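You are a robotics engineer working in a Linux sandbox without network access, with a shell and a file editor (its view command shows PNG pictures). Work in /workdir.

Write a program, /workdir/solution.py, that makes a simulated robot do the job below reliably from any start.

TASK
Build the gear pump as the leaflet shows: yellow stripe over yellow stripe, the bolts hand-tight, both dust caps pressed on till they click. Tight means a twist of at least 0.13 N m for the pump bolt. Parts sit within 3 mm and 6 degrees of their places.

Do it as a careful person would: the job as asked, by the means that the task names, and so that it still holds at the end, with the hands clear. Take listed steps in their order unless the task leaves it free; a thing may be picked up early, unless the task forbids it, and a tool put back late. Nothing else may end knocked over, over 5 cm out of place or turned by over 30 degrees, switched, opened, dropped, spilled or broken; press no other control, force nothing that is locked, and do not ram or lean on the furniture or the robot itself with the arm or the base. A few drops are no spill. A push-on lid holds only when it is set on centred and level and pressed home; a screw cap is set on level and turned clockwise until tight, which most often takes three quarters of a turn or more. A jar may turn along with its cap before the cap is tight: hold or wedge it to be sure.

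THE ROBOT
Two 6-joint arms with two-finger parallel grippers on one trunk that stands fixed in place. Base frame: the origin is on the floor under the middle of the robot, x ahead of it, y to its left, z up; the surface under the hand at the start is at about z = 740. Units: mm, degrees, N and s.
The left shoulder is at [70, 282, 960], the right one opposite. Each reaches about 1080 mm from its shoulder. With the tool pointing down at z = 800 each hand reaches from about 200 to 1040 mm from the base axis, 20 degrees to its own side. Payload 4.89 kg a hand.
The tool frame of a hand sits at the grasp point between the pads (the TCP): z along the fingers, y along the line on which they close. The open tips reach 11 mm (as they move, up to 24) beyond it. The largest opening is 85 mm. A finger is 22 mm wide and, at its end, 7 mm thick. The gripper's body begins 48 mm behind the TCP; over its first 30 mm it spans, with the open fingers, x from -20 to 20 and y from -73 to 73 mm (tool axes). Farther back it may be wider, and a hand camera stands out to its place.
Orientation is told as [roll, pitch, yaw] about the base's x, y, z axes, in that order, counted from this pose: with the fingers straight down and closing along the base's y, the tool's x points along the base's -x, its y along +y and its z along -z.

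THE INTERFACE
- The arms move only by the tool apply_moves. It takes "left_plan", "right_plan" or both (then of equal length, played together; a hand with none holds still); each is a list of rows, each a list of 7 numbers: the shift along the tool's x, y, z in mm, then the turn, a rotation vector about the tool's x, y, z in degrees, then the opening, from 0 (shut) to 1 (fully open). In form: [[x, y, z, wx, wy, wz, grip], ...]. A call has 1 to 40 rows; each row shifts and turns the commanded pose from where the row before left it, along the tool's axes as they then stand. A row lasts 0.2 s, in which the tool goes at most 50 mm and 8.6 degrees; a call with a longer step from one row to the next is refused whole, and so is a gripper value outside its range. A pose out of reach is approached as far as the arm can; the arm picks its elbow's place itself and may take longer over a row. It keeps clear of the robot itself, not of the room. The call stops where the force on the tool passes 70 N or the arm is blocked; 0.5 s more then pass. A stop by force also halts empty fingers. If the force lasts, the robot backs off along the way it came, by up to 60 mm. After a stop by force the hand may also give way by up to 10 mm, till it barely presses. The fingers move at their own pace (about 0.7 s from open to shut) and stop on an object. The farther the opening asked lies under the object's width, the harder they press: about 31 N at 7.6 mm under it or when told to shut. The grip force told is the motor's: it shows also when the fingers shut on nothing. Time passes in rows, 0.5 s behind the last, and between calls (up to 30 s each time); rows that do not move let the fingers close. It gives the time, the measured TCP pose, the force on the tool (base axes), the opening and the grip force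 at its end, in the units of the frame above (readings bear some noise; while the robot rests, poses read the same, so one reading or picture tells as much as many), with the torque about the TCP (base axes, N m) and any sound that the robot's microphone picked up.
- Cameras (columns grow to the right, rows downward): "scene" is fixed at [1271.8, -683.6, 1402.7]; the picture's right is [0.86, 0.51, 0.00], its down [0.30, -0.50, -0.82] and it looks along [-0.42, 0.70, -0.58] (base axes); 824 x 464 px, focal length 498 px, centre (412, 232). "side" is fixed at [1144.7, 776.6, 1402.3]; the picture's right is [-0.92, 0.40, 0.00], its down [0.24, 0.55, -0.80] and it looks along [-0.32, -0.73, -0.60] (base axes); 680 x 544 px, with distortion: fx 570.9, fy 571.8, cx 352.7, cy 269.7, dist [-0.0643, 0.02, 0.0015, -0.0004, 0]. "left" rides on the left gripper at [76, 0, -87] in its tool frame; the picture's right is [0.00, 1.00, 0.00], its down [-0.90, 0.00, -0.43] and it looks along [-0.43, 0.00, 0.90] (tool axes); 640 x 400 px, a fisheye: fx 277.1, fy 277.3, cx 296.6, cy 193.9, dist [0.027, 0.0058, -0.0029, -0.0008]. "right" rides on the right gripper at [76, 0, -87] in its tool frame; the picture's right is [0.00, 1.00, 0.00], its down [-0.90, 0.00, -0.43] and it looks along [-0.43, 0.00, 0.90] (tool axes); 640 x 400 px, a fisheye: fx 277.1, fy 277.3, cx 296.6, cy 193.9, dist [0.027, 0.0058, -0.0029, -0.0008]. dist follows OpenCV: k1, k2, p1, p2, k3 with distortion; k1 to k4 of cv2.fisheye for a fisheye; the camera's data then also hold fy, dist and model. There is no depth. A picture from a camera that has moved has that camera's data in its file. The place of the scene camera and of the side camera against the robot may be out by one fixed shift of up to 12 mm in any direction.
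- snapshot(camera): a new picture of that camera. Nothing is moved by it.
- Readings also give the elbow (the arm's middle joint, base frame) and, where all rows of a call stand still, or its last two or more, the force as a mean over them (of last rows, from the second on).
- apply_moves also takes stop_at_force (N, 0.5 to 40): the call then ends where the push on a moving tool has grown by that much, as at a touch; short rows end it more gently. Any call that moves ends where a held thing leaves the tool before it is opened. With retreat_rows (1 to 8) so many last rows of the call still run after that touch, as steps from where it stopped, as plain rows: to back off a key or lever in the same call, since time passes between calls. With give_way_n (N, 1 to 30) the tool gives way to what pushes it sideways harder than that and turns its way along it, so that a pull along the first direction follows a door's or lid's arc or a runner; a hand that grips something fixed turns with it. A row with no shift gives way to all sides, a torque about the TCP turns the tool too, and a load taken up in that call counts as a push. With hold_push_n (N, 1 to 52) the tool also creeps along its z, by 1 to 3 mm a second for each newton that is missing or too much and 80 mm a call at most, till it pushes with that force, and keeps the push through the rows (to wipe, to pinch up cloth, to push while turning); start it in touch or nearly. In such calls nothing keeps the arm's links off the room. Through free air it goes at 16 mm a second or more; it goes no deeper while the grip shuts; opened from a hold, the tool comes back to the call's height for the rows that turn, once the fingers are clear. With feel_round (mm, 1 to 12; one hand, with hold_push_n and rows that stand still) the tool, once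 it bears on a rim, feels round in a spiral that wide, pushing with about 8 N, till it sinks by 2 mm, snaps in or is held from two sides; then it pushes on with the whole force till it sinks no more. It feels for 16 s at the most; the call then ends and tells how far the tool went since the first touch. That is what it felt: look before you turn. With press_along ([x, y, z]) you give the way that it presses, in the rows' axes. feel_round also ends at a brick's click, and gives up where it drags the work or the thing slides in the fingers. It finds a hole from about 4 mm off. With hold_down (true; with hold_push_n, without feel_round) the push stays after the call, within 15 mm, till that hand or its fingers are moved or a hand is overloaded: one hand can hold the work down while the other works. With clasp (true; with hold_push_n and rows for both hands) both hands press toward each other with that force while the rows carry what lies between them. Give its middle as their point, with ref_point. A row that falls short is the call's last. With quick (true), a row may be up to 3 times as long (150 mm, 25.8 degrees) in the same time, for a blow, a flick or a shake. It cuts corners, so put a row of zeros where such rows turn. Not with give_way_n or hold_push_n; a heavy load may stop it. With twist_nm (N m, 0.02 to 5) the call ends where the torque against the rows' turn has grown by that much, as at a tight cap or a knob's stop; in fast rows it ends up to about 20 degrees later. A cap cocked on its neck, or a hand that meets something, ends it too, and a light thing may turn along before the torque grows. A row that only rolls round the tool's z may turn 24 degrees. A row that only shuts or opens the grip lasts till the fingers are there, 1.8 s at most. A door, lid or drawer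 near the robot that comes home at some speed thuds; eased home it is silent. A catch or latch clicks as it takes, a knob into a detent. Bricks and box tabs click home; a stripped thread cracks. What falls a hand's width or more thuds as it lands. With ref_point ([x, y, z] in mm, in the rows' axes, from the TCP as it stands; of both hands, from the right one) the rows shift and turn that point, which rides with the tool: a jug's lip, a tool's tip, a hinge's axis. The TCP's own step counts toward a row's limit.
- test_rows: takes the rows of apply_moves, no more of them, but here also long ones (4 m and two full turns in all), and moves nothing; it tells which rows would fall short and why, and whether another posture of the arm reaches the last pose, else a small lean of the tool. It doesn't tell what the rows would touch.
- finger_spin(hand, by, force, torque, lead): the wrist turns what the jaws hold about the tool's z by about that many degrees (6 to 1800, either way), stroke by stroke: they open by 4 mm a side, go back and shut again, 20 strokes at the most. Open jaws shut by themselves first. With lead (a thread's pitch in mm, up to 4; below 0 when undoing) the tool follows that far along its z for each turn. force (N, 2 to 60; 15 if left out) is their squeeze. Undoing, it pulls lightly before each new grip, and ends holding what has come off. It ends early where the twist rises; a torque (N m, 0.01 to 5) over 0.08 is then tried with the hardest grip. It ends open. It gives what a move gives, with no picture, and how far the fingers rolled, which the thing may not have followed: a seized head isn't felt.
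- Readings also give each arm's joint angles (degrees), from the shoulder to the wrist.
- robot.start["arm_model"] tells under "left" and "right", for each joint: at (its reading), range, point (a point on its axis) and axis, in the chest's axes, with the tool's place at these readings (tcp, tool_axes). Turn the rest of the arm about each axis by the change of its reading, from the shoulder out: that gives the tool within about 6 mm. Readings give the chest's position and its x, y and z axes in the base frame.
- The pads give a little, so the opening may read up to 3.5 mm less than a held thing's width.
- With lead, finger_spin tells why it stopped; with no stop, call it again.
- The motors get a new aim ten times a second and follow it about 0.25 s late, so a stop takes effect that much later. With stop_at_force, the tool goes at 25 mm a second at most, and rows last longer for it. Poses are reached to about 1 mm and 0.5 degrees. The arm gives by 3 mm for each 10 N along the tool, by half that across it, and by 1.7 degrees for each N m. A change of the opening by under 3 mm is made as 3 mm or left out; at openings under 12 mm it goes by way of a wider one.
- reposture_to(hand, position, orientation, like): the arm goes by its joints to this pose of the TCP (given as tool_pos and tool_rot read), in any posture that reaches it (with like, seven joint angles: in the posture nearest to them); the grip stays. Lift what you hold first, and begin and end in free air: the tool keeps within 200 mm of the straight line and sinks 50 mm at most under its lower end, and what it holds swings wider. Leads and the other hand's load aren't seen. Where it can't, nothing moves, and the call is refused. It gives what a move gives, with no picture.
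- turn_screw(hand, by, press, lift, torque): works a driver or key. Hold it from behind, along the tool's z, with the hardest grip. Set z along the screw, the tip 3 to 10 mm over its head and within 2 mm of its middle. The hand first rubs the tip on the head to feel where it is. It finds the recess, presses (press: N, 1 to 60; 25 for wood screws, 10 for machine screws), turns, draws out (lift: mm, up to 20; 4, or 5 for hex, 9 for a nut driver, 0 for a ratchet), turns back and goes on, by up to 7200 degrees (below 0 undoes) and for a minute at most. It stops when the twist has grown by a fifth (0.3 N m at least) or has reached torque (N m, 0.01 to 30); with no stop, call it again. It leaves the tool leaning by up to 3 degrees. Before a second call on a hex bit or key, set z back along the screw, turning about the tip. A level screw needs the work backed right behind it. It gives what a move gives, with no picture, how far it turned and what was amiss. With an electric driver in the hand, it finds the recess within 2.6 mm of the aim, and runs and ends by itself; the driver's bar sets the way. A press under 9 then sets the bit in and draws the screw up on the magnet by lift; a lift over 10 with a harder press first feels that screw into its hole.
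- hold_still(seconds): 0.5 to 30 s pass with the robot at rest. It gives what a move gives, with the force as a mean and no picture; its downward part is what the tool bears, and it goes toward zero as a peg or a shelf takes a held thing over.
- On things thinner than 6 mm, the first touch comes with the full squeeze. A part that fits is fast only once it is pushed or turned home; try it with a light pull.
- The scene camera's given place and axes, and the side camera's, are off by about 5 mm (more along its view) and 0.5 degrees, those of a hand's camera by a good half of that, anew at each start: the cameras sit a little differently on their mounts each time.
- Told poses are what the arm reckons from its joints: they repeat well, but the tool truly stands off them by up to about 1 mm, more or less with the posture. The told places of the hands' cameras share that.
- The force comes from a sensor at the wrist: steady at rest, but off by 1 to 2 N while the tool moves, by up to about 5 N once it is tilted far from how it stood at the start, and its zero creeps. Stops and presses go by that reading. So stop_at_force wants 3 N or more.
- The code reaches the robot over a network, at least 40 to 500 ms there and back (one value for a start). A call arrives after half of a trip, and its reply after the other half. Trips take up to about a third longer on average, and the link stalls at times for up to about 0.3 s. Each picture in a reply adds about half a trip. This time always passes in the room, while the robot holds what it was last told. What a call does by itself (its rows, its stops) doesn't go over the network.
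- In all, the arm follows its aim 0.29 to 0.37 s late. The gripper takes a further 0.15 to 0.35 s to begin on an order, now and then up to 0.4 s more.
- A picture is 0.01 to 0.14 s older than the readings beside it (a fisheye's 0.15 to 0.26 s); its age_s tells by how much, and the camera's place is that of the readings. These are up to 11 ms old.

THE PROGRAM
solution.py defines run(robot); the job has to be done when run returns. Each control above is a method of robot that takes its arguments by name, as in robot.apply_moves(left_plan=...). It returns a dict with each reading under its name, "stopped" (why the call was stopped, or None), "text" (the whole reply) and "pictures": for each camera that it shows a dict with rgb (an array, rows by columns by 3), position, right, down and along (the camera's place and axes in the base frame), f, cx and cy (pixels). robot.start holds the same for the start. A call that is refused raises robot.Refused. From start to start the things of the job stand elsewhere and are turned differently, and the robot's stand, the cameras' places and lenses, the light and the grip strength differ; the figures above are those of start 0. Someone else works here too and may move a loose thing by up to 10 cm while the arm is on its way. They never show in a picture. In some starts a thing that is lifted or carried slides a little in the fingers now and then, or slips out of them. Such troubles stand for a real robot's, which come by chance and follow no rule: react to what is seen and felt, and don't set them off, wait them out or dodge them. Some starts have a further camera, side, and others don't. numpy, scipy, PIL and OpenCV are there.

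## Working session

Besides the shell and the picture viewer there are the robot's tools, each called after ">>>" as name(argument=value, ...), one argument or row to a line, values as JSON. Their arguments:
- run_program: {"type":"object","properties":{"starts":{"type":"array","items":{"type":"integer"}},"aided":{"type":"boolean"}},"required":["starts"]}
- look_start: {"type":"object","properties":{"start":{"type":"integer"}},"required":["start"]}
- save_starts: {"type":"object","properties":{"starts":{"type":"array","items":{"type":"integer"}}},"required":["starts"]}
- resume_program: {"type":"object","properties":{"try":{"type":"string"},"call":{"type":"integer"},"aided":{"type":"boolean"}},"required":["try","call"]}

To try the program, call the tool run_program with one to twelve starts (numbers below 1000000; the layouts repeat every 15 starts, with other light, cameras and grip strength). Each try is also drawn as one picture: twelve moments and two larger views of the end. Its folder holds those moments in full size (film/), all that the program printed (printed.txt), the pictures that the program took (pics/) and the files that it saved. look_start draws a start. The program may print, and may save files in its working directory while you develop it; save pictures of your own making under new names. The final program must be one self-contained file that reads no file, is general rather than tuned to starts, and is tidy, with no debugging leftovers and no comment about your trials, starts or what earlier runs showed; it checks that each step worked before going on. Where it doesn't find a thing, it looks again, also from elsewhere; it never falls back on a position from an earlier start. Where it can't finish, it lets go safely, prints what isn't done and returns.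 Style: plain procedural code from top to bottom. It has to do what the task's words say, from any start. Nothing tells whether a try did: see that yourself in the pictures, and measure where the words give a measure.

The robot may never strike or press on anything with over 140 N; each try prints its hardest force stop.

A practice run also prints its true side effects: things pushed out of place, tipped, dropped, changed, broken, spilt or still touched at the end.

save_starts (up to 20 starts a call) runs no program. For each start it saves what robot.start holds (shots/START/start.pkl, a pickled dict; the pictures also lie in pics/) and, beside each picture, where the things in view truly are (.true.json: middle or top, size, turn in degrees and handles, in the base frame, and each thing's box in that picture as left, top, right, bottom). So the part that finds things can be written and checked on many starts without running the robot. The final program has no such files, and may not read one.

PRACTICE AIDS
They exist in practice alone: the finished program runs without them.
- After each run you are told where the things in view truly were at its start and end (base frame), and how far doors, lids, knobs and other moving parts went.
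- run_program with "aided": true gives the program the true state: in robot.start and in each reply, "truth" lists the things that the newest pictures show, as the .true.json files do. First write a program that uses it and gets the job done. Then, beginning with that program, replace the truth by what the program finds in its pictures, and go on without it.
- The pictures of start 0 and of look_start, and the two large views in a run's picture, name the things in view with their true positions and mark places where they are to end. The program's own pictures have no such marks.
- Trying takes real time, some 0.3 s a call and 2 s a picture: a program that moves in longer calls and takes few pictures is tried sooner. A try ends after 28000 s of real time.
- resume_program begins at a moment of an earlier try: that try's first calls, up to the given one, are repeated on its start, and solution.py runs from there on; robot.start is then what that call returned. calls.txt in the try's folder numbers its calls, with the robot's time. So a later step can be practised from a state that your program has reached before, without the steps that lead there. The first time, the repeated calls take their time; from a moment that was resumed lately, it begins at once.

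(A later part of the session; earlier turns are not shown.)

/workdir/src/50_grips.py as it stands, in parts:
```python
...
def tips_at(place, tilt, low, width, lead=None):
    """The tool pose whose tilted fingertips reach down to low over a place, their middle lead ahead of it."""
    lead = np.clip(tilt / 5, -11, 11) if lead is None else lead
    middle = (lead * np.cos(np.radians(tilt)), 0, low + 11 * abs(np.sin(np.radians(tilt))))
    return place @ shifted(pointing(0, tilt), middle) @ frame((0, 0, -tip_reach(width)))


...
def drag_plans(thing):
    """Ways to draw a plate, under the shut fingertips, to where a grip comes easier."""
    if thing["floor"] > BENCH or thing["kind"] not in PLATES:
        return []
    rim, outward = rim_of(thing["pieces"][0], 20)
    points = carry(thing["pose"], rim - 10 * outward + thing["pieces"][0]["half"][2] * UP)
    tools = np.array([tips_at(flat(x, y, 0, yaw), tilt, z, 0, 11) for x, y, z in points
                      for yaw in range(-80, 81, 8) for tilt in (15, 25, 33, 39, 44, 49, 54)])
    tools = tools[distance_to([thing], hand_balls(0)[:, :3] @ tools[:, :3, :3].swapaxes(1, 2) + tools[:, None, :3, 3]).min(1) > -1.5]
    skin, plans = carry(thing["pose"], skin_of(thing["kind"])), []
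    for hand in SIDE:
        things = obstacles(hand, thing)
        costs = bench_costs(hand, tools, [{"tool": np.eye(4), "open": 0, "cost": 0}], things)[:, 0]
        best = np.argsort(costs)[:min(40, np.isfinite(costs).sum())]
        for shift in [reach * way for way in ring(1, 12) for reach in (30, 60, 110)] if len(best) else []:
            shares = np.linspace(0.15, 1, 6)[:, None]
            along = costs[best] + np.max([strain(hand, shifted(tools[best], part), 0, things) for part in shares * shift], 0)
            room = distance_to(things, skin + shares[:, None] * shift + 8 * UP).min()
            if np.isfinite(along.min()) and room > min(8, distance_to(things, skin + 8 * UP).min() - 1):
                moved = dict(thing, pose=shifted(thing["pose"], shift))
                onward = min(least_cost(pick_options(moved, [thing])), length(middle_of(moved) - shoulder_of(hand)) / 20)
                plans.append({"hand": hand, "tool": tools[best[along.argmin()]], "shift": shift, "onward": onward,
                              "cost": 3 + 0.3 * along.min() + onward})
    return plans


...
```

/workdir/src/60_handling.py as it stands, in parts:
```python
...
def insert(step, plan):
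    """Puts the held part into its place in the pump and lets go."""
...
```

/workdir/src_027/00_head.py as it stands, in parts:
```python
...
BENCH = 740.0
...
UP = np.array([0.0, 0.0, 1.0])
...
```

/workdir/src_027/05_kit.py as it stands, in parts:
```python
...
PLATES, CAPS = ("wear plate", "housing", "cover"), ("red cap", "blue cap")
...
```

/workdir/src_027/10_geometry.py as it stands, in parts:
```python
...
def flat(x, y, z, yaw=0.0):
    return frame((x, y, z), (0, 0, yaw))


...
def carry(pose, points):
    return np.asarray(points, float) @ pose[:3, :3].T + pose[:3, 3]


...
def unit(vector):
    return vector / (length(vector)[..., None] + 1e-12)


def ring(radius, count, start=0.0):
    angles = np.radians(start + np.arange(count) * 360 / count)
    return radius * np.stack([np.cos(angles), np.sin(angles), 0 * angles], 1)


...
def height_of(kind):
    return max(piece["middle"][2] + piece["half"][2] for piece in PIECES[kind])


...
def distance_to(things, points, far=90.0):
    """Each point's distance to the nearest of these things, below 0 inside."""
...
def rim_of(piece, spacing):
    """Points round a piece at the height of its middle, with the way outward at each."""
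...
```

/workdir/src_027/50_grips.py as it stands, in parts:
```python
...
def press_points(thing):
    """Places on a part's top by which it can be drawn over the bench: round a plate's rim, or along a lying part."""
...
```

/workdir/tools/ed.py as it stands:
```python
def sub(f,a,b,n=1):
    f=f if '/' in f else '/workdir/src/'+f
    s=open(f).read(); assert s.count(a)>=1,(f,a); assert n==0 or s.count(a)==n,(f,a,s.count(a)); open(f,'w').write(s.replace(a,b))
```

```bash
cd /workdir; cat src/40_survey.py src/35_finding.py
```

```text
# ---------------------------------------------------------------- mapping the bench

def named(*kinds):
    return [thing for thing in world["things"] if thing["kind"] in kinds]


def survey():
    """Views of the whole bench from high above it."""
    tour = [(560, 500, 1060, 0, 0), (420, 435, 1060, 0, 0), (660, 140, 1060, 0, 0), (800, 140, 1040, 0, 0), (830, 420, 1040, 0, 0),
            (850, 400, 1030, 12, 90), (900, 380, 1000, 25, 160), (870, 150, 1000, 25, 170)]
    views = []
    for (hand, side), (x, y, z, lean, yaw) in itertools.product(SIDE.items(), tour):
        travel(hand, frame((x, side * y, z), (0, -lean, 0)) @ pointing(-side * yaw, 0))
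        views.append(look(hand))
    return views


def stands_over(thing, point, piece=0, margin=0.0):
    """Whether a point lies over one of a level thing's pieces."""
    local, piece = carry(inverse(thing["pose"]), point), thing["pieces"][piece]
    return (abs(local - piece["middle"])[:2] < piece["half"][:2] + margin).all()


def candidate(kind, way, floor, pose, score):
    """A thing as it was matched; what lies on the bench may rest on the base's foot plate."""
    if floor == BENCH and kind in COUNTS:
        ends = carry(pose, [(0, 0, 3), (0, 0, 0.85 * height_of(kind))])
        low, high = (6.0 * any(stands_over(base, end, 1) for base in named("base")) for end in ends)
        pose = raised(turned(pose, np.degrees((high - low) / length(ends[1] - ends[0])) * np.cross(pose[:3, 2], UP), ends[0]), low)
    return dict(make_thing(kind, pose), way=way, floor=floor, score=score)


def can_be(thing, neighbours):
    """Whether a thing could rest so: well on the bench or in its holder, not inside another, and not where a grip found nothing."""
    axis = carry(thing["pose"], thing["middle"] + np.linspace(0.1, 0.45, 5)[:, None] * height_of(thing["kind"]) * UP)
    low, high = world["bench"]
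    return (((axis[:, :2] > low + 30) & (axis[:, :2] < high - 30)).all() and distance_to(neighbours, axis).min() > 0
            and (thing["floor"] < BENCH + 20 or any(stands_over(rack, axis[0], 0, -16) for rack in named("tall rack")))
            and not any(stands_over(other, axis[0], 0, 30) for other in named("clutter"))
            and not any(stands_over(other, axis[0]) for other in named("leaflet foot"))
            and not any((other["kind"], other["way"]) == (thing["kind"], thing["way"])
                        and length(middle_of(other) - middle_of(thing)) < 6 for other in world["ruled out"]))


def add_found(chart, kind, way="upright", floor=BENCH):
    """Adds the best matches to the map, till the kit's count is reached, and takes them out of the chart."""
    found = []
    for score, pose in matches(chart, kind, way, floor):
        thing = candidate(kind, way, floor, pose, score)
        if len(named(kind)) < COUNTS.get(kind, 1) and can_be(thing, world["things"]):
            world["things"].append(thing)
            found.append(thing)
    blank_out(chart, found)
    return found


def carve(views, places):
    """Steps of boxes, the lowest first, that enclose what stands on these places: it ends where a view shows the mat behind."""
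    chart, pieces = make_chart(views, places.min(0) - 10, places.max(0) + 10, 2), []
    layers = [ndimage.binary_opening(layer(chart, "no mat", BENCH + z) > 0.6, iterations=2) for z in range(6, 250, 6)]
    tops = 6 * np.cumprod(layers, 0).sum(0)
    low, high = np.full(2, np.inf), np.full(2, -np.inf)
    for z in range(tops.max(), 0, -6):
        solid = chart["places"][tops >= z]
        if ((solid < low) | (solid > high)).any():
            low, high = np.minimum(low, solid.min(0)), np.maximum(high, solid.max(0))
            pieces.insert(0, slab(None, *(high - low), 0, z + 3, 1, (low + high) / 2))
    return pieces


def add_clutter(chart, views):
    """Whatever else covers a good patch of the mat is an obstacle."""
    seen = sum(weight for _, weight in laid_views(chart, BENCH + 2)) > 0.05
    places = np.dstack([chart["places"], np.full(seen.shape, BENCH + 2)])
    low, high = world["bench"]
    unknown = seen & (layer(chart, "mat", BENCH + 2) < 0.35) & (distance_to(world["things"], places) > 20)
    unknown &= ((chart["places"] > low + 10) & (chart["places"] < high - 10)).all(-1)
    patches, count = ndimage.label(ndimage.binary_opening(unknown, np.ones((7, 7))))
    for index in range(1, count + 1):
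        pieces = carve(views, chart["places"][patches == index])
        world["things"] += [make_thing("clutter", flat(0, 0, BENCH), pieces)] if pieces else []


def map_large_things(views):
    """Begins the map anew with the bench, the leaflet, the base, the racks, the plates and the clutter."""
    coarse = make_chart(views, (380, -820), (1320, 820), 6)
    patches = ndimage.label(ndimage.binary_opening(layer(coarse, "mat", BENCH + 2) > 0.4, iterations=2))[0]
    mat = coarse["places"][patches == 1 + np.argmax(np.bincount(patches.ravel(), minlength=2)[1:])]
    if len(mat) < 1000:
        raise Trouble("the bench is not to be seen")
    world.update(things=[], bench=np.percentile(mat, (0.5, 99.5), axis=0))
    for foot in add_found(coarse, "leaflet foot"):
        if (world["bench"].mean(0) - foot["pose"][:2, 3]) @ foot["pose"][:2, 1] > 0:
            foot["pose"] = foot["pose"] @ flat(0, 0, 0, 180)
        leaflet = make_thing("leaflet", foot["pose"] @ frame(*LEAFLET_ON_FOOT))
        world["things"].append(leaflet)
        leaflet["pose"] = fit_resting(leaflet, views, [], 4, spans=(6, 4, 3, 2))[0]
        leaflet["home"] = leaflet["pose"][:3, 3]
    chart = make_chart(views, *world["bench"], 2.5)
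    blank_out(chart, world["things"])
    for kind in ("base", "low rack", "tall rack", *PLATES):
        for thing in add_found(chart, kind, floor=BENCH + SHELVES.get(kind, 0)):
            thing["pose"] = fit_resting(thing, views, others(thing), 5)[0]
    for plate in named("wear plate"):
        world["things"].append(make_thing("plate stand", raised(plate["pose"], -SHELVES["wear plate"])))
    if not named("base"):
        raise Trouble("the pump's base is not to be seen")
    blank_out(coarse, world["things"])
    add_clutter(coarse, views)


def map_small_things(views):
    """Adds the small parts, as they stand in the rack or on the bench."""
    for rack in named("tall rack"):
        chart = make_chart(views, middle_of(rack)[:2] - 115, middle_of(rack)[:2] + 115, 1.5)
        for kind in ("idler gear", "dowel"):
            add_found(chart, kind, floor=BENCH + SHELVES[kind])
    chart = make_chart(views, *world["bench"], 2.5)
    blank_out(chart, world["things"])
    for kind in ("red cap", "blue cap", "bushing", "bolt", "drive gear"):
        for thing in add_found(chart, kind, "lying" if kind == "bolt" else "upright"):
            thing["pose"] = fit_resting(thing, views, others(thing), 2, spans=(3, 2, 1.5))[0]


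# ---------------------------------------------------------------- calibration

def varied_poses(hand, point, count):
    """Tool poses that show a point from sides, heights and parts of the picture as unlike as can be."""
    settings = np.array(list(itertools.product(range(0, 360, 30), (-30, -12, 0, 25), (-45, 0, 45), (62, 90, 135))), float)
    poses = np.array([shifted(pointing(yaw, tilt), point) @ frame((-10, aside, -far)) for yaw, tilt, aside, far in settings])
    able = strain(hand, poses, 85, obstacles(hand)) < 1.5
    if able.sum() < count:
        raise Trouble("the pump's base is out of reach")
    settings, poses = settings[able], poses[able]
    traits = np.c_[poses[:, :3, 0], 2 * poses[:, :2, 2], settings[:, 2] / 90, settings[:, 3] / 70]
    chosen = [0]
    while len(chosen) < count:
        chosen.append(np.argmax(length(traits[:, None] - traits[chosen]).min(1)))
    return sorted(poses[chosen], key=lambda pose: joints_for(hand, pose)[5])


def fit_mount(base, views):
    """Fits the camera's seat on the hand and the base's pose together. Gives how well they suit, and both."""
    mount, pose = np.eye(4), base["pose"]

    def scene(numbers):
        seat = mount @ frame(numbers[:3], numbers[3:6])
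        return [(dict(view, mount=seat), pose @ flat(*numbers[6:])) for view in views]

    for spread, spans in ((6, (14, 10, 7, 5)), (4, (5, 4, 3, 2, 1.5, 1.5))):
        numbers, share = fit_edges(base, scene, [spread] * 3 + [0.4] * 3 + [spread, spread, 1, 2], spans)
        view, pose = scene(numbers)[0]
        mount = view["mount"]
    return share, mount, pose


def stripe_evidence(pose, views):
    """Above 0 where the views show the yellow stripe on the front of a base with this pose."""
    points = carry(pose, [(STRIPE_X + x, -29, z) for x in (-2, 0, 2) for z in (48, 52, 56)])
    total = 0.0
    for view in views:
        pixels, facing = project(view, points), unit(eye_of(view) - points[4]) @ -pose[:3, 1]
        total += max(facing - 0.12, 0) * (sample(view["free"], pixels) * (likeness(sample(view["rgb"], pixels), "yellow") - 0.1)).mean()
    return total


def calibrate():
    """Each hand looks at the base from many sides, to learn where its camera sits and where the pump stands."""
    base, views = named("base")[0], []
    for hand in ("right", "left"):
        own = []
        for pose in varied_poses(hand, carry(base["pose"], (0, 0, 62)), 8):
            travel(hand, pose)
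            own.append(look(hand))
        fits = [fit_mount(dict(base, pose=shifted(base["pose"], shift)), own) for shift in [0 * UP, *ring(8, 5)]]
        share, world["mount"][hand], world["pump"][hand] = max(fits, key=lambda fit: fit[0])
        log("calibrated", hand, world["mount"][hand][:3, 3], turn_of(world["mount"][hand]), world["pump"][hand][:3, 3], yaw_of(world["pump"][hand]), share)  # DEV
        if share < 0.7:
            raise Trouble("the cameras could not be calibrated")
        base["pose"], views = world["pump"][hand], views + own
    half_turn = flat(0, 0, 0, 180)
    log("stripe", stripe_evidence(base["pose"], views), stripe_evidence(base["pose"] @ half_turn, views))  # DEV
    if stripe_evidence(base["pose"] @ half_turn, views) > stripe_evidence(base["pose"], views):
        world["pump"] = {hand: pose @ half_turn for hand, pose in world["pump"].items()}


def learn_the_bench():
    world["things"] = [make_thing("unknown", flat(850, 0, BENCH), [slab(None, 800, 1600, 0, 215)])]
    views = survey()
    map_large_things(views)
    world["things"].append(make_thing("unknown", flat(850, 0, BENCH), [slab(None, 800, 1600, 0, 100)]))
    calibrate()
    for rack in named("tall rack"):
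        views += [view for x in (-45, 45) for view in looks_at(carry(rack["pose"], (x, 0, 70)), 110, 1)]
    map_large_things(views)
    named("base")[0]["pose"] = world["pump"]["left"]
    map_small_things(views)


# ---------------------------------------------------------------- looking closely

def rests_of(kind):
    """The ways in which a loose part may rest, each with the height of what it rests on."""
    ways = ["upright"] + ["lying"] * (kind not in PLATES) + ["upside down"] * (kind in CAPS)
    return [(way, BENCH) for way in ways] + ([("upright", BENCH + SHELVES[kind])] if kind in SHELVES else [])


def judge(guess, views, neighbours):
    """Fits a resting part to the views, and notes how well its colours and its outline then suit them."""
    guess["pose"], share = fit_resting(guess, views, neighbours)
    colours = evidence(guess, views, neighbours)
    guess["share"], guess["merit"] = share, share * (max(colours, 0.25) if guess["floor"] > BENCH + 20 else colours)
    if guess["merit"] > 0.1: log("      guess", guess["kind"], guess["way"], guess["floor"], np.round(middle_of(guess), 1), "%.0f" % yaw_of(guess["pose"] @ inverse(resting(guess["kind"], guess["way"]))), "ev %.2f share %.2f" % (colours, share))  # DEV
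    return guess


def guesses_for(kind, rests, views, middle, reach, neighbours):
    """Where within reach of a place the views may show a part of this kind, the likeliest first."""
    chart, guesses = make_chart(views, middle[:2] - reach, middle[:2] + reach, 1.5 if np.max(reach) < 150 else 2.5), []
    for way, floor in sorted(rests, key=lambda rest: -rest[1]):
        blank_out(chart, [other for other in neighbours if floor == BENCH or other["kind"] not in ("tall rack", "plate stand")])
        found = [candidate(kind, way, floor, pose, score) for score, pose in matches(chart, kind, way, floor)]
        found = [guess for guess in found if can_be(guess, neighbours)][:5]
        if way == "lying" or kind == "cover":
            found += [dict(guess, pose=turned(guess["pose"], 180 * UP, middle_of(guess))) for guess in found]
        guesses += [judge(guess, views, neighbours) for guess in found]
    return sorted(guesses, key=lambda guess: -guess["merit"])


def spot(thing, view):
    """Follows a part in a close view, also where it has been pushed aside. Gives whether it shows."""
    neighbours, rests = others(thing), [(thing["way"], thing["floor"])]
    best = judge(dict(thing), [view], neighbours)
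    if thing["kind"] in CAPS and thing["way"] != "lying":
        rests = [("upright", BENCH), ("upside down", BENCH)]
    if thing["floor"] < BENCH + 20:
        for guess in guesses_for(thing["kind"], rests, [view], middle_of(thing), 130, neighbours)[:1]:
            best = guess if guess["merit"] > max(1.2 * best["merit"], 0.17) else best
    shows = best["merit"] > 0.12 or best["share"] > 0.8
    keep_view(view, best, best["pose"], "spot" if shows else "lost")  # DEV
    if shows:
        thing.update(pose=best["pose"], way=best["way"])
    return shows


def confirm(kind, guesses):
    """Looks at the likeliest places from three sides each, and adds the first part that is there to the map."""
    places = []
    for guess in sorted(guesses, key=lambda guess: -guess["merit"] - 0.3 * guess["score"]):
        place = middle_of(guess)
        if len(places) < 3 and all(length(place - other) > 30 for other in places):
            places.append(place)
            views = looks_at(place, 90, 3)
            for best in guesses_for(kind, rests_of(kind), views, place, 70, world["things"])[:1]:
                for i, view in enumerate(views): keep_view(view, best, best["pose"], "found%d" % i)  # DEV
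                if best["merit"] > 0.16:
                    world["things"].append(dict(best, confirmed=True))
                    return True
    return False


def search_near(thing):
    """Takes a part off the map, and looks for it round its last place."""
    kind, middle = thing["kind"], middle_of(thing)
    world["things"] = others(thing)
    confirm(kind, guesses_for(kind, rests_of(kind), looks_at(middle, 200, 3), middle, 260, world["things"]))


def search_everywhere(kind):
    """Looks for a part all over the bench, from other places each time."""
    world.update({"ruled out": [], "searches": world["searches"] + 1})
    places = [(x, y, BENCH) for y in (-300, 0, 300) for x in (720, 960)] + ring(60, 5)[world["searches"] % 5]
    views = survey() + [view for place in places for view in looks_at(place, 200, 1)]
    middle = world["bench"].mean(0)
    confirm(kind, guesses_for(kind, rests_of(kind), views, middle, world["bench"][1] - middle, world["things"]))


# ---------------------------------------------------------------- finding things

def make_chart(views, low, high, cell):
    """A grid over the bench on which the views are laid, height by height."""
    xs, ys = (np.arange(a, b, cell, dtype=np.float32) for a, b in zip(low, high))
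    return {"views": [dict(view, free=view["free"].copy()) for view in views], "cell": cell, "layers": {},
            "places": np.stack(np.meshgrid(xs, ys, indexing="ij"), -1)}


def blank_out(chart, things):
    """Takes known things out of the chart's views, so that they are not mistaken for others."""
    chart["layers"].clear()
    for thing in things:
        for piece in thing["pieces"]:
            rim = rim_of(piece, 12)[0]
            points = carry(thing["pose"], np.vstack([rim + end * piece["half"][2] * UP for end in (1, -1)]))
            for view in chart["views"] if piece["colour"] != "orange" else []:
                ahead = unit(points - eye_of(view)) @ camera_pose(view)[:3, 2] > 0.2
                if ahead.sum() > 2:
                    hull = cv2.convexHull(project(view, points[ahead]).round().astype(np.int32))
                    cv2.fillConvexPoly(view["free"], hull, 0)
                    cv2.polylines(view["free"], [hull], True, 0, 3)


def laid_views(chart, z):
    """For each view its colours at the chart's places at this height, and how much they count."""
    points = np.dstack([chart["places"], np.full(chart["places"].shape[:2], z, np.float32)])
    for view in chart["views"]:
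        pixels, ray = project(view, points), eye_of(view).astype(np.float32) - points
        reach = length(ray)
        yield sample(view["rgb"], pixels), sample(view["free"], pixels) * np.maximum(ray[..., 2] / reach, 0) ** 3 * (300 / reach) ** 2


def layer(chart, colour, z):
    """How much of a colour the views show at each place at this height."""
    if (colour, z) not in chart["layers"] and colour == "no mat":
        chart["layers"][colour, z] = 1 - np.max([(weight > 0) * likeness(rgb, "mat") for rgb, weight in laid_views(chart, z)], 0)
    if (colour, z) not in chart["layers"]:
        total, weights = 0, 0.02
        for rgb, weight in laid_views(chart, z):
            total, weights = total + weight * likeness(rgb, colour), weights + weight
        chart["layers"][colour, z] = total / weights
    return chart["layers"][colour, z]


@functools.cache
def marks_of(kind, way, cell, bore_weight=0.0):
    """A thing from above: for each colour, places (x, y, z, weight) that have it and, weighted below 0, that do not."""
    rest = resting(kind, way)
    thing = make_thing(kind, rest)
    corners = carry(rest, thing["corners"])
    low, high = corners.min(0) - (5 * cell + 8, 5 * cell + 8, 0), corners.max(0) + (5 * cell + 8, 5 * cell + 8, 0)
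    grid = np.stack(np.meshgrid(*(np.arange(a + cell / 4, b, cell / 2) for a, b in zip(low[:2], high[:2])), indexing="ij"), -1)
    top, owner = np.full(grid.shape[:2], -1.0), np.full(grid.shape[:2], -1)
    for z in np.arange(0.1, high[2] + 1, max(1.0, cell / 2)):
        local = carry(inverse(rest), np.dstack([grid, np.full(grid.shape[:2], z)]))
        for index, piece in enumerate(thing["pieces"]):
            inside = piece_distance(piece, local) < cell / 8
            if index == 0 and way == ("upside down" if kind in CAPS else "upright"):
                for x, y, radius in HOLES.get(kind, []):
                    inside &= np.hypot(local[..., 0] - x, local[..., 1] - y) > radius
            top[inside], owner[inside] = z, index
    marks = {}
    for colour in {piece["colour"] for piece in thing["pieces"]} - {None}:
        own = np.isin(owner, [i for i, piece in enumerate(thing["pieces"]) if piece["colour"] == colour])
        if own.sum() < 12:
            continue
        away, nearest = ndimage.distance_transform_edt(~own, cell / 2, return_indices=True)
        round_about = (away > 1 + cell / 2) & (away < 6 + 2 * cell) & ((owner < 0) | (colour in ("yellow", "slate")))
        bore = round_about & ndimage.binary_fill_holes(own)
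        weight = own / own.sum() - round_about / round_about.sum() - bore_weight * bore / max(bore.sum(), 1)
        marks[colour] = np.dstack([grid, top[tuple(nearest)], weight])[weight != 0]
    return marks


def evidence(thing, views, screens):
    """How well the views show a resting part's colours where they belong, and not round about."""
    placing, scores = thing["pose"] @ inverse(resting(thing["kind"], thing["way"])), []
    for colour, rows in marks_of(thing["kind"], thing["way"], *((3.0, 0) if thing["kind"] in PLATES else (1.5, 0.5))).items():
        points, total, seen = carry(placing, rows[:, :3]), 0, 0
        for view in views:
            pixels = project(view, points)
            shows = sample(view["free"], pixels)
            shows[rows[:, 3] > 0] &= in_sight(points[rows[:, 3] > 0] + UP, eye_of(view), screens)
            total, seen = total + shows * likeness(sample(view["rgb"], pixels), colour), seen + shows.astype(int)
        body, about = np.maximum(rows[:, 3], 0), np.maximum(-rows[:, 3], 0)
        if body @ (seen > 0) > 0.25:
            scores.append(body @ total / (body @ seen) - about.sum() * (about @ total) / (about @ seen + 1e-6))
    return np.exp(np.mean(np.log(np.maximum(scores, 0.01)))) if scores else 0.0


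def matches(chart, kind, way, floor):
    """Poses at which the chart shows this thing resting on this floor, with their scores, the best first."""
    rest, cell = resting(kind, way), chart["cell"]
    marks = marks_of(kind, way, cell)
    upright_rod = PIECES[kind][0]["corner"] == PIECES[kind][0]["half"][0] and way != "lying"
    one_way = kind in ("cover", "bolt", "drive gear")
    yaws = [0] if upright_rod else np.arange(0, 360 if one_way else 180, 9 if kind in COUNTS else 3)
    scores, rung = [], 4 * cell
    for yaw in yaws:
        score = 1.0
        for colour, rows in marks.items():
            cells = np.round(carry(flat(0, 0, 0, yaw), rows[:, :3])[:, :2] / cell).astype(int)
            levels = rung * np.round((floor + rows[:, 2] - 2) / rung) + 2
            reach, total = abs(cells).max(), 0
            for z in np.unique(levels):
                kernel = np.zeros((2 * reach + 1, 2 * reach + 1), np.float32)
                np.add.at(kernel, tuple((cells[levels == z] + reach).T), rows[levels == z, 3])
                total = total + cv2.filter2D(layer(chart, colour, z), -1, kernel, borderType=cv2.BORDER_CONSTANT)
            score = score * np.maximum(total, 0.01) ** (1 / len(marks))
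        scores.append(score)
    best, which = np.max(scores, 0), np.argmax(scores, 0)
    peaks = np.argwhere((best == ndimage.maximum_filter(best, int(14 / cell) | 1)) & (best > 0.1))
    found = [(float(best[i, j]), flat(*chart["places"][i, j], floor, yaws[which[i, j]]) @ rest) for i, j in peaks]
    return sorted(found, key=lambda match: -match[0])[:60]
```

```bash
cd /workdir; cat src/30_camera.py; cat tools/devhooks.py; cat tools/t10.py; cat build.py; sed -n '/^def press_points/,/^def loose/p' src_027/50_grips.py
```

```text
# ---------------------------------------------------------------- pictures

def make_view(hand, picture, tool, width):
    """A picture of a hand's camera, with the fingers masked and its colours taken relative to the bench mat."""
    told = np.eye(4)
    told[:3] = np.array([picture[key] for key in ("right", "down", "along", "position")], float).T
    rgb = cv2.GaussianBlur(picture["rgb"].astype(np.float32), (0, 0), 0.6)
    view = {"hand": hand, "told": told, "dist": [float(k) for k in picture["dist"]],
            "focal": np.array([picture["f"], picture["fy"]]), "centre": np.array([picture["cx"], picture["cy"]])}
    rows, columns = np.indices(rgb.shape[:2])
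    free = (np.hypot(columns - picture["cx"], rows - picture["cy"]) < 1.1 * picture["f"]).astype(np.uint8)
    pad, links = finger_balls(width)
    links = (links[:, None, :3] + (links[:, None, 3:] + 3) * np.vstack([np.eye(3), -np.eye(3)])).reshape(-1, 3)
    palm = np.array([(x, y, z) for x in (-22, 22) for y in (0, 40) for z in (-48, -90)])
    knuckle = np.vstack([pad[pad[:, 1] > width / 2, :3], links[links[:, 1] > width / 2 + 8]])
    for mirror, points in itertools.product(((1, 1, 1), (1, -1, 1)), (pad[:, :3], knuckle, np.vstack([links, palm[palm[:, 1] > 0]]), palm)):
        cv2.fillConvexPoly(free, cv2.convexHull(project(view, carry(tool, points * mirror)).round().astype(np.int32)), 0)
    view["free"] = cv2.erode(free, np.ones((3, 3), np.uint8), borderValue=0)
    logs = np.log(rgb + 6)
    red, blue = logs[..., 0] - logs[..., 1], logs[..., 2] - logs[..., 1]
    green = (free > 0) & (red < -0.08) & (blue > red - 0.15) & (blue < 0.12)
    view["rgb"] = rgb / np.median(rgb[green] if green.sum() > 500 else rgb[free > 0], axis=0)
    return view


def camera_pose(view):
    return view["told"] @ view.get("mount", world["mount"][view["hand"]])


def eye_of(view):
    return camera_pose(view)[:3, 3]


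def project(view, points):
    pose = camera_pose(view).astype(points.dtype)
    local = (points - pose[:3, 3]) @ pose[:3, :3]
    radius = np.hypot(local[..., 0], local[..., 1]) + 1e-9
    angle = np.arctan2(radius, local[..., 2])
    a2, k = np.minimum(angle, 1.5) ** 2, view["dist"]
    bent = angle * (1 + a2 * (k[0] + a2 * (k[1] + a2 * (k[2] + a2 * k[3]))))
    return view["centre"] + view["focal"] * local[..., :2] * (bent / radius)[..., None]


def sample(image, pixels):
    """The picture's values at an array of pixel places."""
    places = pixels.astype(np.float32).reshape(-1, pixels.shape[-2], 2)
    values = cv2.remap(image, places[..., 0], places[..., 1], cv2.INTER_LINEAR)
    return values.reshape(pixels.shape[:-1] + image.shape[2:])


def likeness(rgb, colour):
    """From 0 to 1, how like a colour of the kit these values are."""
    logs = np.log(rgb + 0.03)
    red, blue, bright = COLOURS[colour]
    tint = (logs[..., 0] - logs[..., 1] - red) ** 2 + (logs[..., 2] - logs[..., 1] - blue) ** 2
    shade = (logs[..., 0] + logs[..., 1] + logs[..., 2]) / 3 - bright
    vivid = (red ** 2 + blue ** 2) ** 0.5
    return np.exp(-0.5 * (tint / (0.06 + 0.2 * vivid) ** 2 + (shade / (0.4 + 0.5 * vivid)) ** 2))


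# ---------------------------------------------------------------- fitting outlines

def in_sight(points, eye, screens):
    """Whether nothing of these things stands between each point and the eye."""
    rays = points[:, None] + unit(eye - points)[:, None] * np.r_[1.5, 3:60:2.0, 60:120:6.0][:, None]
    return distance_to(screens, rays, 5.0).min(1) > -0.3


def outline_of(thing, pose, eye, screens):
    """The thing's edges that show from the eye, in its own frame: points and their tangents."""
    local = carry(inverse(pose), eye)
    points, tangents = [], []
    for piece in thing["pieces"]:
        if not piece["edged"]:
            continue
        rim, outward = rim_of(piece, np.clip(piece["half"][:2].max() / 3, 2, 5) if piece["half"].max() < 100 else 15)
        facing = (unit(local - rim) * outward).sum(1) > 0.15
        for end in (1, -1):
            edge = rim + end * piece["half"][2] * UP
            face_shows = end * (local[2] - edge[0, 2]) > 0
            shows = facing | face_shows
            shows &= (distance_to([dict(thing, pose=np.eye(4))], edge + 0.4 * (outward + end * UP)) > 0.2) | (piece["half"][2] < 1)
            points.append((edge - piece["chamfer"] * (outward if face_shows else end * UP))[shows])
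            tangents.append(np.cross(UP, outward)[shows])
        if piece["corner"] == piece["half"][0]:
            way = (local - piece["middle"]) * (1, 1, 0)
            sine, spacing = min(piece["corner"] / length(way), 1.0), 2.5 * length(local - piece["middle"]) / length(way)
            along = np.arange(spacing / 2 - piece["half"][2], piece["half"][2] - spacing / 3, spacing)[:, None] * UP
            for side in (1, -1):
                graze = sine * unit(way) + side * np.sqrt(1 - sine ** 2) * np.cross(UP, unit(way))
                points.append(piece["middle"] + piece["corner"] * graze + along)
                tangents.append(np.tile(UP, (len(along), 1)))
    body = thing["pieces"][0]
    face = body["middle"][2] + np.sign(local[2] - body["middle"][2]) * body["half"][2]
    for x, y, radius in [] if thing["kind"] in CAPS and face > 0 else HOLES.get(thing["kind"], []):
        ways = ring(1, int(np.clip(3 * radius, 16, 36)))
        edge = (x, y, face) + radius * ways
        shows = np.all([np.hypot(edge[:, 0] - a, edge[:, 1] - b) > r - 0.1 for a, b, r in HOLES[thing["kind"]]], 0)
        points.append(edge[shows])
        tangents.append(np.cross(UP, ways)[shows])
    points, tangents = np.vstack(points), np.vstack(tangents)
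    shows = in_sight(carry(pose, points), eye, [dict(thing, pose=pose)] + screens)
    return points[shows], tangents[shows]


def find_edges(view, pose, outline, span):
    """For each outline point the nearest strong edge across it: place, normal, weight, and whether it is in view."""
    points = carry(pose, outline[0])
    pixels = project(view, points)
    normal = unit(project(view, points + 0.1 * outline[1] @ pose[:3, :3].T) - pixels)[:, ::-1] * (1, -1)
    offsets = np.arange(-span - 1, span + 1.01, 0.5)
    probes = pixels[:, None] + offsets[None, :, None] * normal[:, None]
    slope = sample(view["rgb"], probes - 0.6 * normal[:, None]) - sample(view["rgb"], probes + 0.6 * normal[:, None])
    fall = length(slope) + 3 * slope.std(2)
    peak = (fall[:, 1:-1] >= fall[:, :-2]) & (fall[:, 1:-1] >= fall[:, 2:])
    best = 1 + np.argmax(peak * np.sqrt(fall[:, 1:-1]) * np.exp(-0.5 * (offsets[1:-1] / span) ** 2), 1)
    each = np.arange(len(best))
    before, top, after = fall[each, best - 1], fall[each, best], fall[each, best + 1]
    offset = offsets[best] + 0.25 * np.clip((before - after) / np.minimum(before - 2 * top + after, -1e-6), -1, 1)
    seen = sample(view["free"], np.stack([pixels, pixels + offset[:, None] * normal], 1)).min(1) > 0
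    weight = seen * peak[each, best - 1] * np.clip((top - 0.04) / 0.15, 0, 1)
    return pixels + offset[:, None] * normal, normal, weight, seen


def fit_edges(thing, scene, spread, spans, screens=()):
    """Fits the numbers that scene(numbers) turns into pairs of a view and the thing's pose.

    Gives the numbers and the share of the visible outline that lies on an edge."""
    spread = np.array(spread, float)
    x = np.zeros(len(spread))
    for span in spans:
        pairs = scene(x * spread)
        outlines = [outline_of(thing, pose, eye_of(view), list(screens)) for view, pose in pairs]
        used = [i for i, outline in enumerate(outlines) if len(outline[0])]
        if not used:
            return x * spread, 0.0
        edges = {i: find_edges(*pairs[i], outlines[i], span) for i in used}
        weight, seen = (np.concatenate([edges[i][column] for i in used]) for column in (2, 3))

        def misses(numbers):
            moved = scene(numbers * spread)
            return np.concatenate([((project(moved[i][0], carry(moved[i][1], outlines[i][0])) - edges[i][0]) * edges[i][1]).sum(1)
                                   for i in used])

        miss = misses(x)
        slopes = np.stack([(misses(x + 0.01 * step) - miss) / 0.01 for step in np.eye(len(x))], 1)
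        change = np.zeros(len(x))
        for _ in range(8):
            trust = weight / (1 + ((miss + slopes @ change) / (0.3 * span)) ** 2)
            change = -np.linalg.solve(slopes.T @ (trust[:, None] * slopes) + 2 * np.eye(len(x)), slopes.T @ (trust * miss) + 2 * x)
        x = x + change
    on_edge = (weight > 0.3) & (abs(miss + slopes @ change) < 1.2)
    return x * spread, on_edge.sum() / max(seen.sum(), 0.3 * len(seen), 12)


def fit_resting(thing, views, screens, spread=3.0, lift=0.01, spans=(5, 3, 2, 1.5)):
    """The pose of a thing at rest that suits these views best, and how well it does."""
    middle, axis = middle_of(thing), thing["pose"][:3, 2]
    across = np.cross(UP, axis)

    def pose_for(numbers):
        return shifted(turned(thing["pose"], numbers[3] * UP + numbers[4] * across, middle), numbers[:3])

    numbers, share = fit_edges(thing, lambda numbers: [(view, pose_for(numbers)) for view in views],
                               (spread, spread, lift, spread, lift), spans, screens)
    return pose_for(numbers), share


# ---- development hooks
import os, sys, json, pickle, time, traceback
np.set_printoptions(precision=2, suppress=True, linewidth=200)
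DEV = {"calls": 0, "last_move": 0, "log": None, "truth": [], "n": 0, "troubles": [], "pics": 0}
NAMES = {'bronze bushing': 'bushing', 'dowel pin': 'dowel', 'gear housing': 'housing', 'pump cover': 'cover', 'blue dust cap': 'blue cap', 'red dust cap': 'red cap', 'pump bolt': 'bolt'}


def log(*a):
    if DEV["log"] is None:
        DEV["log"] = open("log.txt", "a")
    print("%4d %6.0f" % (DEV["calls"], world["reply"].get("t", 0)), *a, file=DEV["log"], flush=True)


class Watch:
    def __init__(self, robot):
        self.robot, self.start, self.Refused = robot, robot.start, robot.Refused

    def __getattr__(self, name):
        def call(**k):
            DEV["calls"] += 1
            r = getattr(self.robot, name)(**k)
            if name == "apply_moves":
                DEV["last_move"] = DEV["calls"]
            if name == "snapshot":
                DEV["pics"] += 1
            if r.get("truth"):
                DEV["truth"] = r["truth"]
            if r.get("heard") or (r.get("stopped") and not k.get("stop_at_force")) or (r.get("stopped") and "push" not in r["stopped"] and "force" not in r["stopped"]):
                log("   !!", name, "stopped:", r.get("stopped"), "heard:", r.get("heard"), r.get((world["busy"] or "left") + "_tool_pos") if "left the" in str(r.get("stopped")) else "")
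            odd = {key: v for key, v in r.items() if "reach" in key or "short" in key or "leant" in key}
            if odd:
                log("   !!", odd)
            return r
        return call


def watch(robot):
    return Watch(robot)


def true_near(thing):
    T = DEV["truth"]
    T = T.get("things", []) if isinstance(T, dict) else T
    T = [t for t in T if isinstance(t, dict) and NAMES.get(t.get("name"), t.get("name")) == thing["kind"] and "centre" in t]
    return "true " + str(min((np.array(t["centre"]) for t in T), key=lambda c: length(c - middle_of(thing)))) if T else ""


def log_true(thing, tool, pose):
    T = DEV["truth"]
    T = T.get("things", []) if isinstance(T, dict) else T
    T = [t for t in T if NAMES.get(t.get("name"), t.get("name")) == thing["kind"]]
    mid = carry(tool @ pose, thing["middle"])
    if T:
        t = min(T, key=lambda t: length(np.array(t["centre"]) - mid))
        off = np.array(t["centre"]) - mid
        log("   true in hand: world", off, "tool", off @ tool[:3, :3], "tilt", t["tilt"], "SLID" if 1.9 < length(off) < 40 else "")


def log_trouble():
    tb = traceback.extract_tb(sys.exc_info()[2])
    text = str(sys.exc_info()[1]) + " @ " + ">".join(f.name for f in tb[1:])
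    DEV["troubles"].append((len(STEPS) - len(world["steps"]), text))
    log("  TROUBLE", text)


def log_map():
    for t in world["things"]:
        log("  map", t["kind"], middle_of(t), "%.0f" % yaw_of(t["pose"]), "%.2f" % t.get("score", 0))


def keep_view(view, thing, pose, name):
    points = outline_of(thing, pose, eye_of(view), [])[0]
    if not len(points):
        return
    uv = project(view, carry(pose, points))
    c, h = (uv.min(0) + uv.max(0)) / 2, (uv.max(0) - uv.min(0)).max() / 2 + 12
    s = 200 / h
    M = np.array([[s, 0, -(c[0] - h) * s], [0, s, -(c[1] - h) * s]])
    im = cv2.warpAffine(np.ascontiguousarray(np.clip(view["rgb"] * (105, 125, 110), 0, 255).astype(np.uint8)[:, :, ::-1]), M, (400, 400), flags=cv2.INTER_CUBIC)
    for q in uv @ M[:, :2].T + M[:, 2]:
        cv2.circle(im, (int(round(q[0])), int(round(q[1]))), 1, (255, 0, 255), -1)
    cv2.imwrite("v%04d_%s_%s.jpg" % (DEV["calls"], name, thing["kind"].replace(" ", "")), im)


def state():
    return {k: v for k, v in world.items() if k not in ("robot", "reply")}


def checkpoint(n):
    if DEV["last_move"] != DEV["calls"]:
        play(world["busy"] or "left", [world["aim"][world["busy"] or "left"]])
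    pickle.dump((state(), DEV["calls"]), open("w%02d.pkl" % n if n >= 0 else "wmap.pkl", "wb"))
    log("STEP", n, world["steps"][0][0], "cpu %.0f" % time.process_time())
    if n == DEV.get("stop"):
        raise Trouble("dev stop")


def resumed():
    if os.path.exists("/workdir/dev.json"):
        DEV.update(json.load(open("/workdir/dev.json")))
    if world["reply"].get("t", 0) < 1:
        return False
    for path in DEV["resume"].split():
        saved, DEV["calls"] = pickle.load(open(path, "rb"))
        if all(gap(saved["aim"][h], tool_pose(h))[0] < 2.5 for h in SIDE):
            break
    log("resumed", path)
    DEV["skip early"] = "wmap" not in path
    DEV["last_move"] = DEV["calls"]
    world.update(saved)
    for t in named("leaflet"):
        t.setdefault("home", t["pose"][:3, 3])
    return True


def summary():
    log("END", len(world["steps"]), "left; pics", DEV["pics"], "cpu %.0f" % time.process_time())


_look = look


def look(hand):
    view = _look(hand)
    DEV["n"] += 1
    pickle.dump({"hand": hand, "tool": tool_pose(hand), "width": opening(hand), "state": state(), "truth": DEV["truth"]}, open("s%04d.pkl" % DEV["calls"], "wb"))
    return view


_learn_the_bench, _fetch_early, _do_step, _check_the_map = learn_the_bench, fetch_early, do_step, check_the_map


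def learn_the_bench():
    if not resumed():
        _learn_the_bench()
        log_map()
        checkpoint(-1)


def check_the_map():
    if not DEV.get("skip early"):
        _check_the_map()


def fetch_early():
    if not DEV.get("skip early"):
        _fetch_early()


def do_step(step):
    checkpoint(len(STEPS) - len(world["steps"]))
    _do_step(step)
from t4 import *
def scene(s):
    world.update(pickle.load(open(f'data/map{s}.pkl','rb'))); P=truepump(s)
    keep=[t for t in world['things'] if t['kind'] in('leaflet','leaflet foot','clutter','bolt')]
    if P[0,3]==860: keep=[t for t in keep if t['kind']!='clutter']+[dict(t,pose=shifted(t['pose'],(0,P[1,3]+100,0))) for t in pickle.load(open('data/clutter7.pkl','rb'))]
    T=[make_thing('base',P),make_thing('tall rack',P@flat(-213,110,0)),make_thing('low rack',P@flat(200,90,0))]; world['things']=keep+T
    for t in truths(s):
        k=t['name']
        if k in COUNTS and k!='bolt':
            T.append(candidate(k,'upright',740+SHELVES.get(k,0),flat(*t['centre'][:2],740+SHELVES.get(k,0),t['yaw']),1))
            if k=='wear plate': T.append(make_thing('plate stand',flat(*t['centre'][:2],740,t['yaw'])))
    world['things']=keep+T; world['pump']={h:P for h in SIDE}; world['cover shift']=np.eye(4); world['steps']=list(STEPS)
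    world['aim']={h:flat(600,520*SIDE[h],1090)@DOWN for h in SIDE}
REAL={0:15,1:16,3:18,4:19,5:20,6:21,7:22,8:23,9:24,11:26,12:27,14:29}
_scene=scene
def scene(s):
    _scene(s)
    if s in REAL:
        real=pickle.load(open(f'runs/027_start{REAL[s]}/wmap.pkl','rb'))[0]['things']
        K=('leaflet','leaflet foot','clutter','bolt')
        for t in real:
            if t['kind']=='clutter':
                for p in t['pieces']: p['half']=p['half']-(3,3,1.5); p['middle']=p['middle']-(0,0,1.5)
        world['things']=[t for t in world['things'] if t['kind'] not in K]+[t for t in real if t['kind'] in K]
    for t in named('leaflet'): t['home']=t['pose'][:3,3]
STAT=[]
def desc(T):
    j=T[:3,2]; return f"tilt {np.degrees(np.arccos(-j[2]))*(-1 if T[2,0]>0 else 1):.0f}"
def sim(th0,step):
    o=''
    try:
      for k in range(5):
        t1=time.time(); th,p=plan_move(th0,step)
        if not p: raise Trouble('no grip')
        h=p['hand']
        if 'slide' in p:
            o+=f" SLIDE {h[0]}{p['slide'][:2].round()}{desc(p['tool'])}/{p['cost']:.1f}"
            if find_route(h,world['aim'][h],shifted(p['tool'],-15*unit(p['slide'])),hand_balls(0),obstacles(h),False) is None: o+=' NOROUTE0'
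            for t in named('leaflet','leaflet foot'): t['pose']=shifted(t['pose'],p['slide'])
            if not step: break
            continue
        if 'shift' in p:
            o+=f" DRAG {h[0]}{p['shift'][:2].round()}/{p['cost']:.1f},{p['onward']:.1f}({time.time()-t1:.0f}s)"; th['pose']=shifted(th['pose'],p['shift'])
            if not step: break
            if find_route(h,world['aim'][h],p['tool']@frame((0,0,-55)),hand_balls(0),obstacles(h),False) is None: o+=' NOROUTE0'
            continue
        g=p['grip']
        if 'swing' in g:
            o+=f" SWING {h[0]}{turn_of(g['swing'])[0]:.0f}/{p['cost']:.1f}"; th['pose']=p['from']@g['swing']; continue
        o+=(' ['+th['kind']+']' if th is not th0 else '')+f" {h[0]}{desc(p['from']@g['tool'])[4:]}/{p['cost']:.1f}"+('>' if p['way'] else '')+(f'({time.time()-t1:.0f}s)' if time.time()-t1>3.5 else '')
        a=p['from']@g['tool']@frame((0,0,-55)); r=find_route(h,world['aim'][h],a,hand_balls(g['open']),obstacles(h),False)
        if r is None: o+=' NOROUTE1'
        b=raised(p['to'],25 if p['way'] else step[2]-step[1][2]+10)@g['tool']
        sk=carry(inverse(g['tool']),skin_of(th['kind'])); balls=np.vstack([hand_balls(g['width']),np.c_[sk,0*sk[:,0]]])
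        st=raised(p['from']@g['tool'],20 if th['floor']<760 else 50)
        if not np.isfinite(joints_for(h,st)).all(): st=a
        t1=time.time(); r=find_route(h,st,b,balls,obstacles(h,th),True); t1=time.time()-t1
        if r is None: o+=' NOROUTE2'
        else:
            def expo(r):
                if r is None: return 0,0
                d=length(np.diff(r[:,:3,3],axis=0)); z=(r[1:,2,:3]@sk.T+r[1:,2,3:]).min(1)-740; return d.sum(),d[z>40].sum()
            STAT.append((*expo(r),*expo(find_route(h,st,b,balls,obstacles(h,th),False)),t1))
        world['aim'][h]=raised(b,20) if np.isfinite(joints_for(h,raised(b,20))).all() else b
        if p['way']: th.update(pose=p['to'],way=p['way'],floor=740)
        if th is th0 and (not p['way'] or not step): break
    except Trouble as e: o+=' TROUBLE '+str(e)
    return o
if __name__=='__main__':
  for s in map(int,sys.argv[1:]):
    scene(s); out=[]; t0=time.time()
    for th in loose(*COUNTS):
        for k in range(4):
            if th['floor']==740 and gets_out_of_reach(th): out.append('EARLY '+th['kind']+sim(th,None))
    for step in STEPS:
        th=min(loose(step[0]),key=lambda t:least_cost(pick_options(t)))
        o=step[0]+sim(th,step); world['steps'].pop(0)
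        th.update(pose=seat_pose('left',step),fitted=True,way='upright')
        if any(k in o for k in('>','NO','TROU','(')) or float(o.split('/')[-1].split(',')[0])>5: out.append(o)
        if step[0]=='bolt': th['pose']=raised(th['pose'],-6)
    print(s,f'{time.time()-t0:.0f}s',np.mean(STAT,0).round(1),'; '.join(out),flush=True); STAT.clear()
"""python build.py [final]: concatenates src into solution.py"""
import glob, sys
text = "".join(open(f).read() for f in sorted(glob.glob("/workdir/src/[0-9]*.py")))
if "final" in sys.argv:
    text = "".join(line for line in text.splitlines(True) if not line.rstrip().endswith("# DEV"))
else:
    text += open("/workdir/tools/devhooks.py").read()
compile(text, "solution.py", "exec")
open("/workdir/solution.py", "w").write(text)
print(len(text.splitlines()), "lines")
def press_points(thing):
    """Places on a part's top by which it can be drawn over the bench: round a plate's rim, or along a lying part."""
    if thing["kind"] in PLATES:
        rim, outward = rim_of(thing["pieces"][0], 20)
        return carry(thing["pose"], rim - 5.5 * outward + thing["pieces"][0]["half"][2] * UP)
    axis = carry(thing["pose"], np.linspace(6, height_of(thing["kind"]) - 5, 6)[:, None] * UP)
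    return axis - distance_to([thing], axis)[:, None] * UP


def drag_plans(thing):
    """Ways to draw a part, under the shut fingertips, to where a grip comes easier. A lying part goes only lengthwise."""
    if thing["floor"] > BENCH or (thing["way"] != "lying" and thing["kind"] not in PLATES):
        return []
    tools = np.array([tips_at(flat(x, y, 0, yaw), tilt, z, 0, 11) for x, y, z in press_points(thing)
                      for yaw in range(-80, 81, 8) for tilt in (15, 25, 33, 39, 44, 49, 54)])
    tools = tools[distance_to([thing], hand_balls(0)[:, :3] @ tools[:, :3, :3].swapaxes(1, 2) + tools[:, None, :3, 3]).min(1) > -1.5]
    ways = ring(1, 12) if thing["kind"] in PLATES else unit(thing["pose"][:3, 2] * [[1, 1, 0], [-1, -1, 0]])
    skin, plans = carry(thing["pose"], skin_of(thing["kind"])), []
    for hand in SIDE:
        things = obstacles(hand, thing)
        costs = bench_costs(hand, tools, [{"tool": np.eye(4), "open": 0, "cost": 0}], things)[:, 0]
        best = np.argsort(costs)[:min(40, np.isfinite(costs).sum())]
        for shift in [reach * way for way in ways for reach in (30, 60, 110)] if len(best) else []:
            shares = np.linspace(0.15, 1, 6)[:, None]
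            along = costs[best] + np.max([strain(hand, shifted(tools[best], part), 0, things) for part in shares * shift], 0)
            room = distance_to(things, skin + shares[:, None] * shift + 8 * UP).min()
            if np.isfinite(along.min()) and room > min(8, distance_to(things, skin + 8 * UP).min() - 1):
                moved = dict(thing, pose=shifted(thing["pose"], shift))
                onward = min(least_cost(pick_options(moved, [thing])), length(middle_of(moved) - shoulder_of(hand)) / 20)
                plans.append({"hand": hand, "tool": tools[best[along.argmin()]], "shift": shift, "onward": onward,
                              "cost": 3 + 0.3 * along.min() + onward})
    return plans


def loose(*kinds):
```

```bash
cd /workdir; cat tools/ed.py; python - <<'EOF'
import sys; sys.path.insert(0,'tools')
from ed import sub
sub('src/50_grips.py', '''def drag_plans(thing):
    """Ways to draw a plate, under the shut fingertips, to where a grip comes easier."""
    if thing["floor"] > BENCH or thing["kind"] not in PLATES:
        return []
    rim, outward = rim_of(thing["pieces"][0], 20)
    points = carry(thing["pose"], rim - 10 * outward + thing["pieces"][0]["half"][2] * UP)
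    tools = np.array([tips_at(flat(x, y, 0, yaw), tilt, z, 0, 11) for x, y, z in points
''', '''def press_points(thing):
    """Places on a part's top by which it can be drawn over the bench: round a plate's rim, or along a lying part."""
    if thing["kind"] in PLATES:
        rim, outward = rim_of(thing["pieces"][0], 20)
        return carry(thing["pose"], rim - 10 * outward + thing["pieces"][0]["half"][2] * UP)
    axis = carry(thing["pose"], np.linspace(6, height_of(thing["kind"]) - 5, 6)[:, None] * UP)
    return axis - distance_to([thing], axis)[:, None] * UP


def drag_plans(thing):
    """Ways to draw a part, under the shut fingertips, to where a grip comes easier. A lying part goes only lengthwise."""
    plate = thing["kind"] in PLATES
    if thing["floor"] > BENCH or not (plate or thing["way"] == "lying"):
        return []
    ways = ring(1, 12) if plate else unit(thing["pose"][:3, 2] * [[1, 1, 0], [-1, -1, 0]])
    tools = np.array([tips_at(flat(x, y, 0, yaw), tilt, z, 0, 11) for x, y, z in press_points(thing)
''')
sub('src/50_grips.py', '''for way in ring(1, 12) for reach in (30, 60, 110)] if len(best) else []:''', '''for way in ways for reach in (30, 60, 110)] if len(best) else []:''')
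sub('src/50_grips.py', '''"cost": 3 + 0.3 * along.min() + onward})''', '''"cost": (3 if plate else 10) + 0.3 * along.min() + onward})''')
EOF
echo '{}' > dev.json; python build.py; cd tools; (cd ..; timeout 560 python tools/t10.py 14 1 3 9 > /tmp/a1.txt 2>&1 &) ; cd ..; timeout 560 python tools/t10.py 11 5 6 0 > /tmp/a2.txt 2>&1; sleep 20; cat /tmp/a1.txt /tmp/a2.txt
```

```text
def sub(f,a,b,n=1):
    f=f if '/' in f else '/workdir/src/'+f
    s=open(f).read(); assert s.count(a)>=1,(f,a); assert n==0 or s.count(a)==n,(f,a,s.count(a)); open(f,'w').write(s.replace(a,b))
2065 lines
14 81s [386.7 159.1 406.6 377.4   0.6] EARLY bolt DRAG l[-29.  -7.]/15.6,3.1(1s); EARLY bolt l -32/5.2>; cover l -28/3.6> l -20/1.3
1 105s [433.1 178.1 461.1 421.3   0.6] EARLY bushing r -36/4.9>; EARLY housing SLIDE l[ -0. -32.]tilt -35/12.1; EARLY bolt r -20/5.5>; EARLY bolt SWING l56/7.8 l -30/7.8>; housing l -47/10.9> l -20/1.6
3 95s [383.8 202.2 411.3 372.1   0.5] housing l -36/8.0> l -10/1.6; bushing r 47/13.1> l -10/1.8; bolt l -15/5.0> l -38/2.4; bolt l -15/5.7> l -52/2.5; bolt l -0/8.5> l -38/1.6
9 72s [312.1 167.1 357.2 321.3   0.5] wear plate [drive gear] r -10/2.6> r -45/3.7; bolt l -15/4.2> l -38/1.4; bolt l -15/5.2; bolt l -15/4.6> l -38/1.6
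11 95s [391.4 176.4 428.3 399.5   0.6] EARLY bushing SLIDE r[-0. 32.]tilt -35/6.3; EARLY cover DRAG l[-52.  30.]/6.7,2.9(4s); housing l -30/7.0> l -20/1.6; cover l -33/5.6> l -20/1.2; bolt r -30/5.5; bolt r -20/8.5> r -45/1.5
5 92s [341.2 189.3 397.  366.    0.6] bolt l -0/8.3> l -45/1.5
6 89s [363.2 163.5 379.8 339.3   0.5] EARLY housing DRAG r[-95. -55.]/4.6,0.8(4s); bolt l -15/5.3> l -52/2.5; bolt l -45/5.9> l -45/1.7
0 70s [390.8 183.3 416.  383.8   0.5] bolt l -40/6.0> l -45/1.5
```

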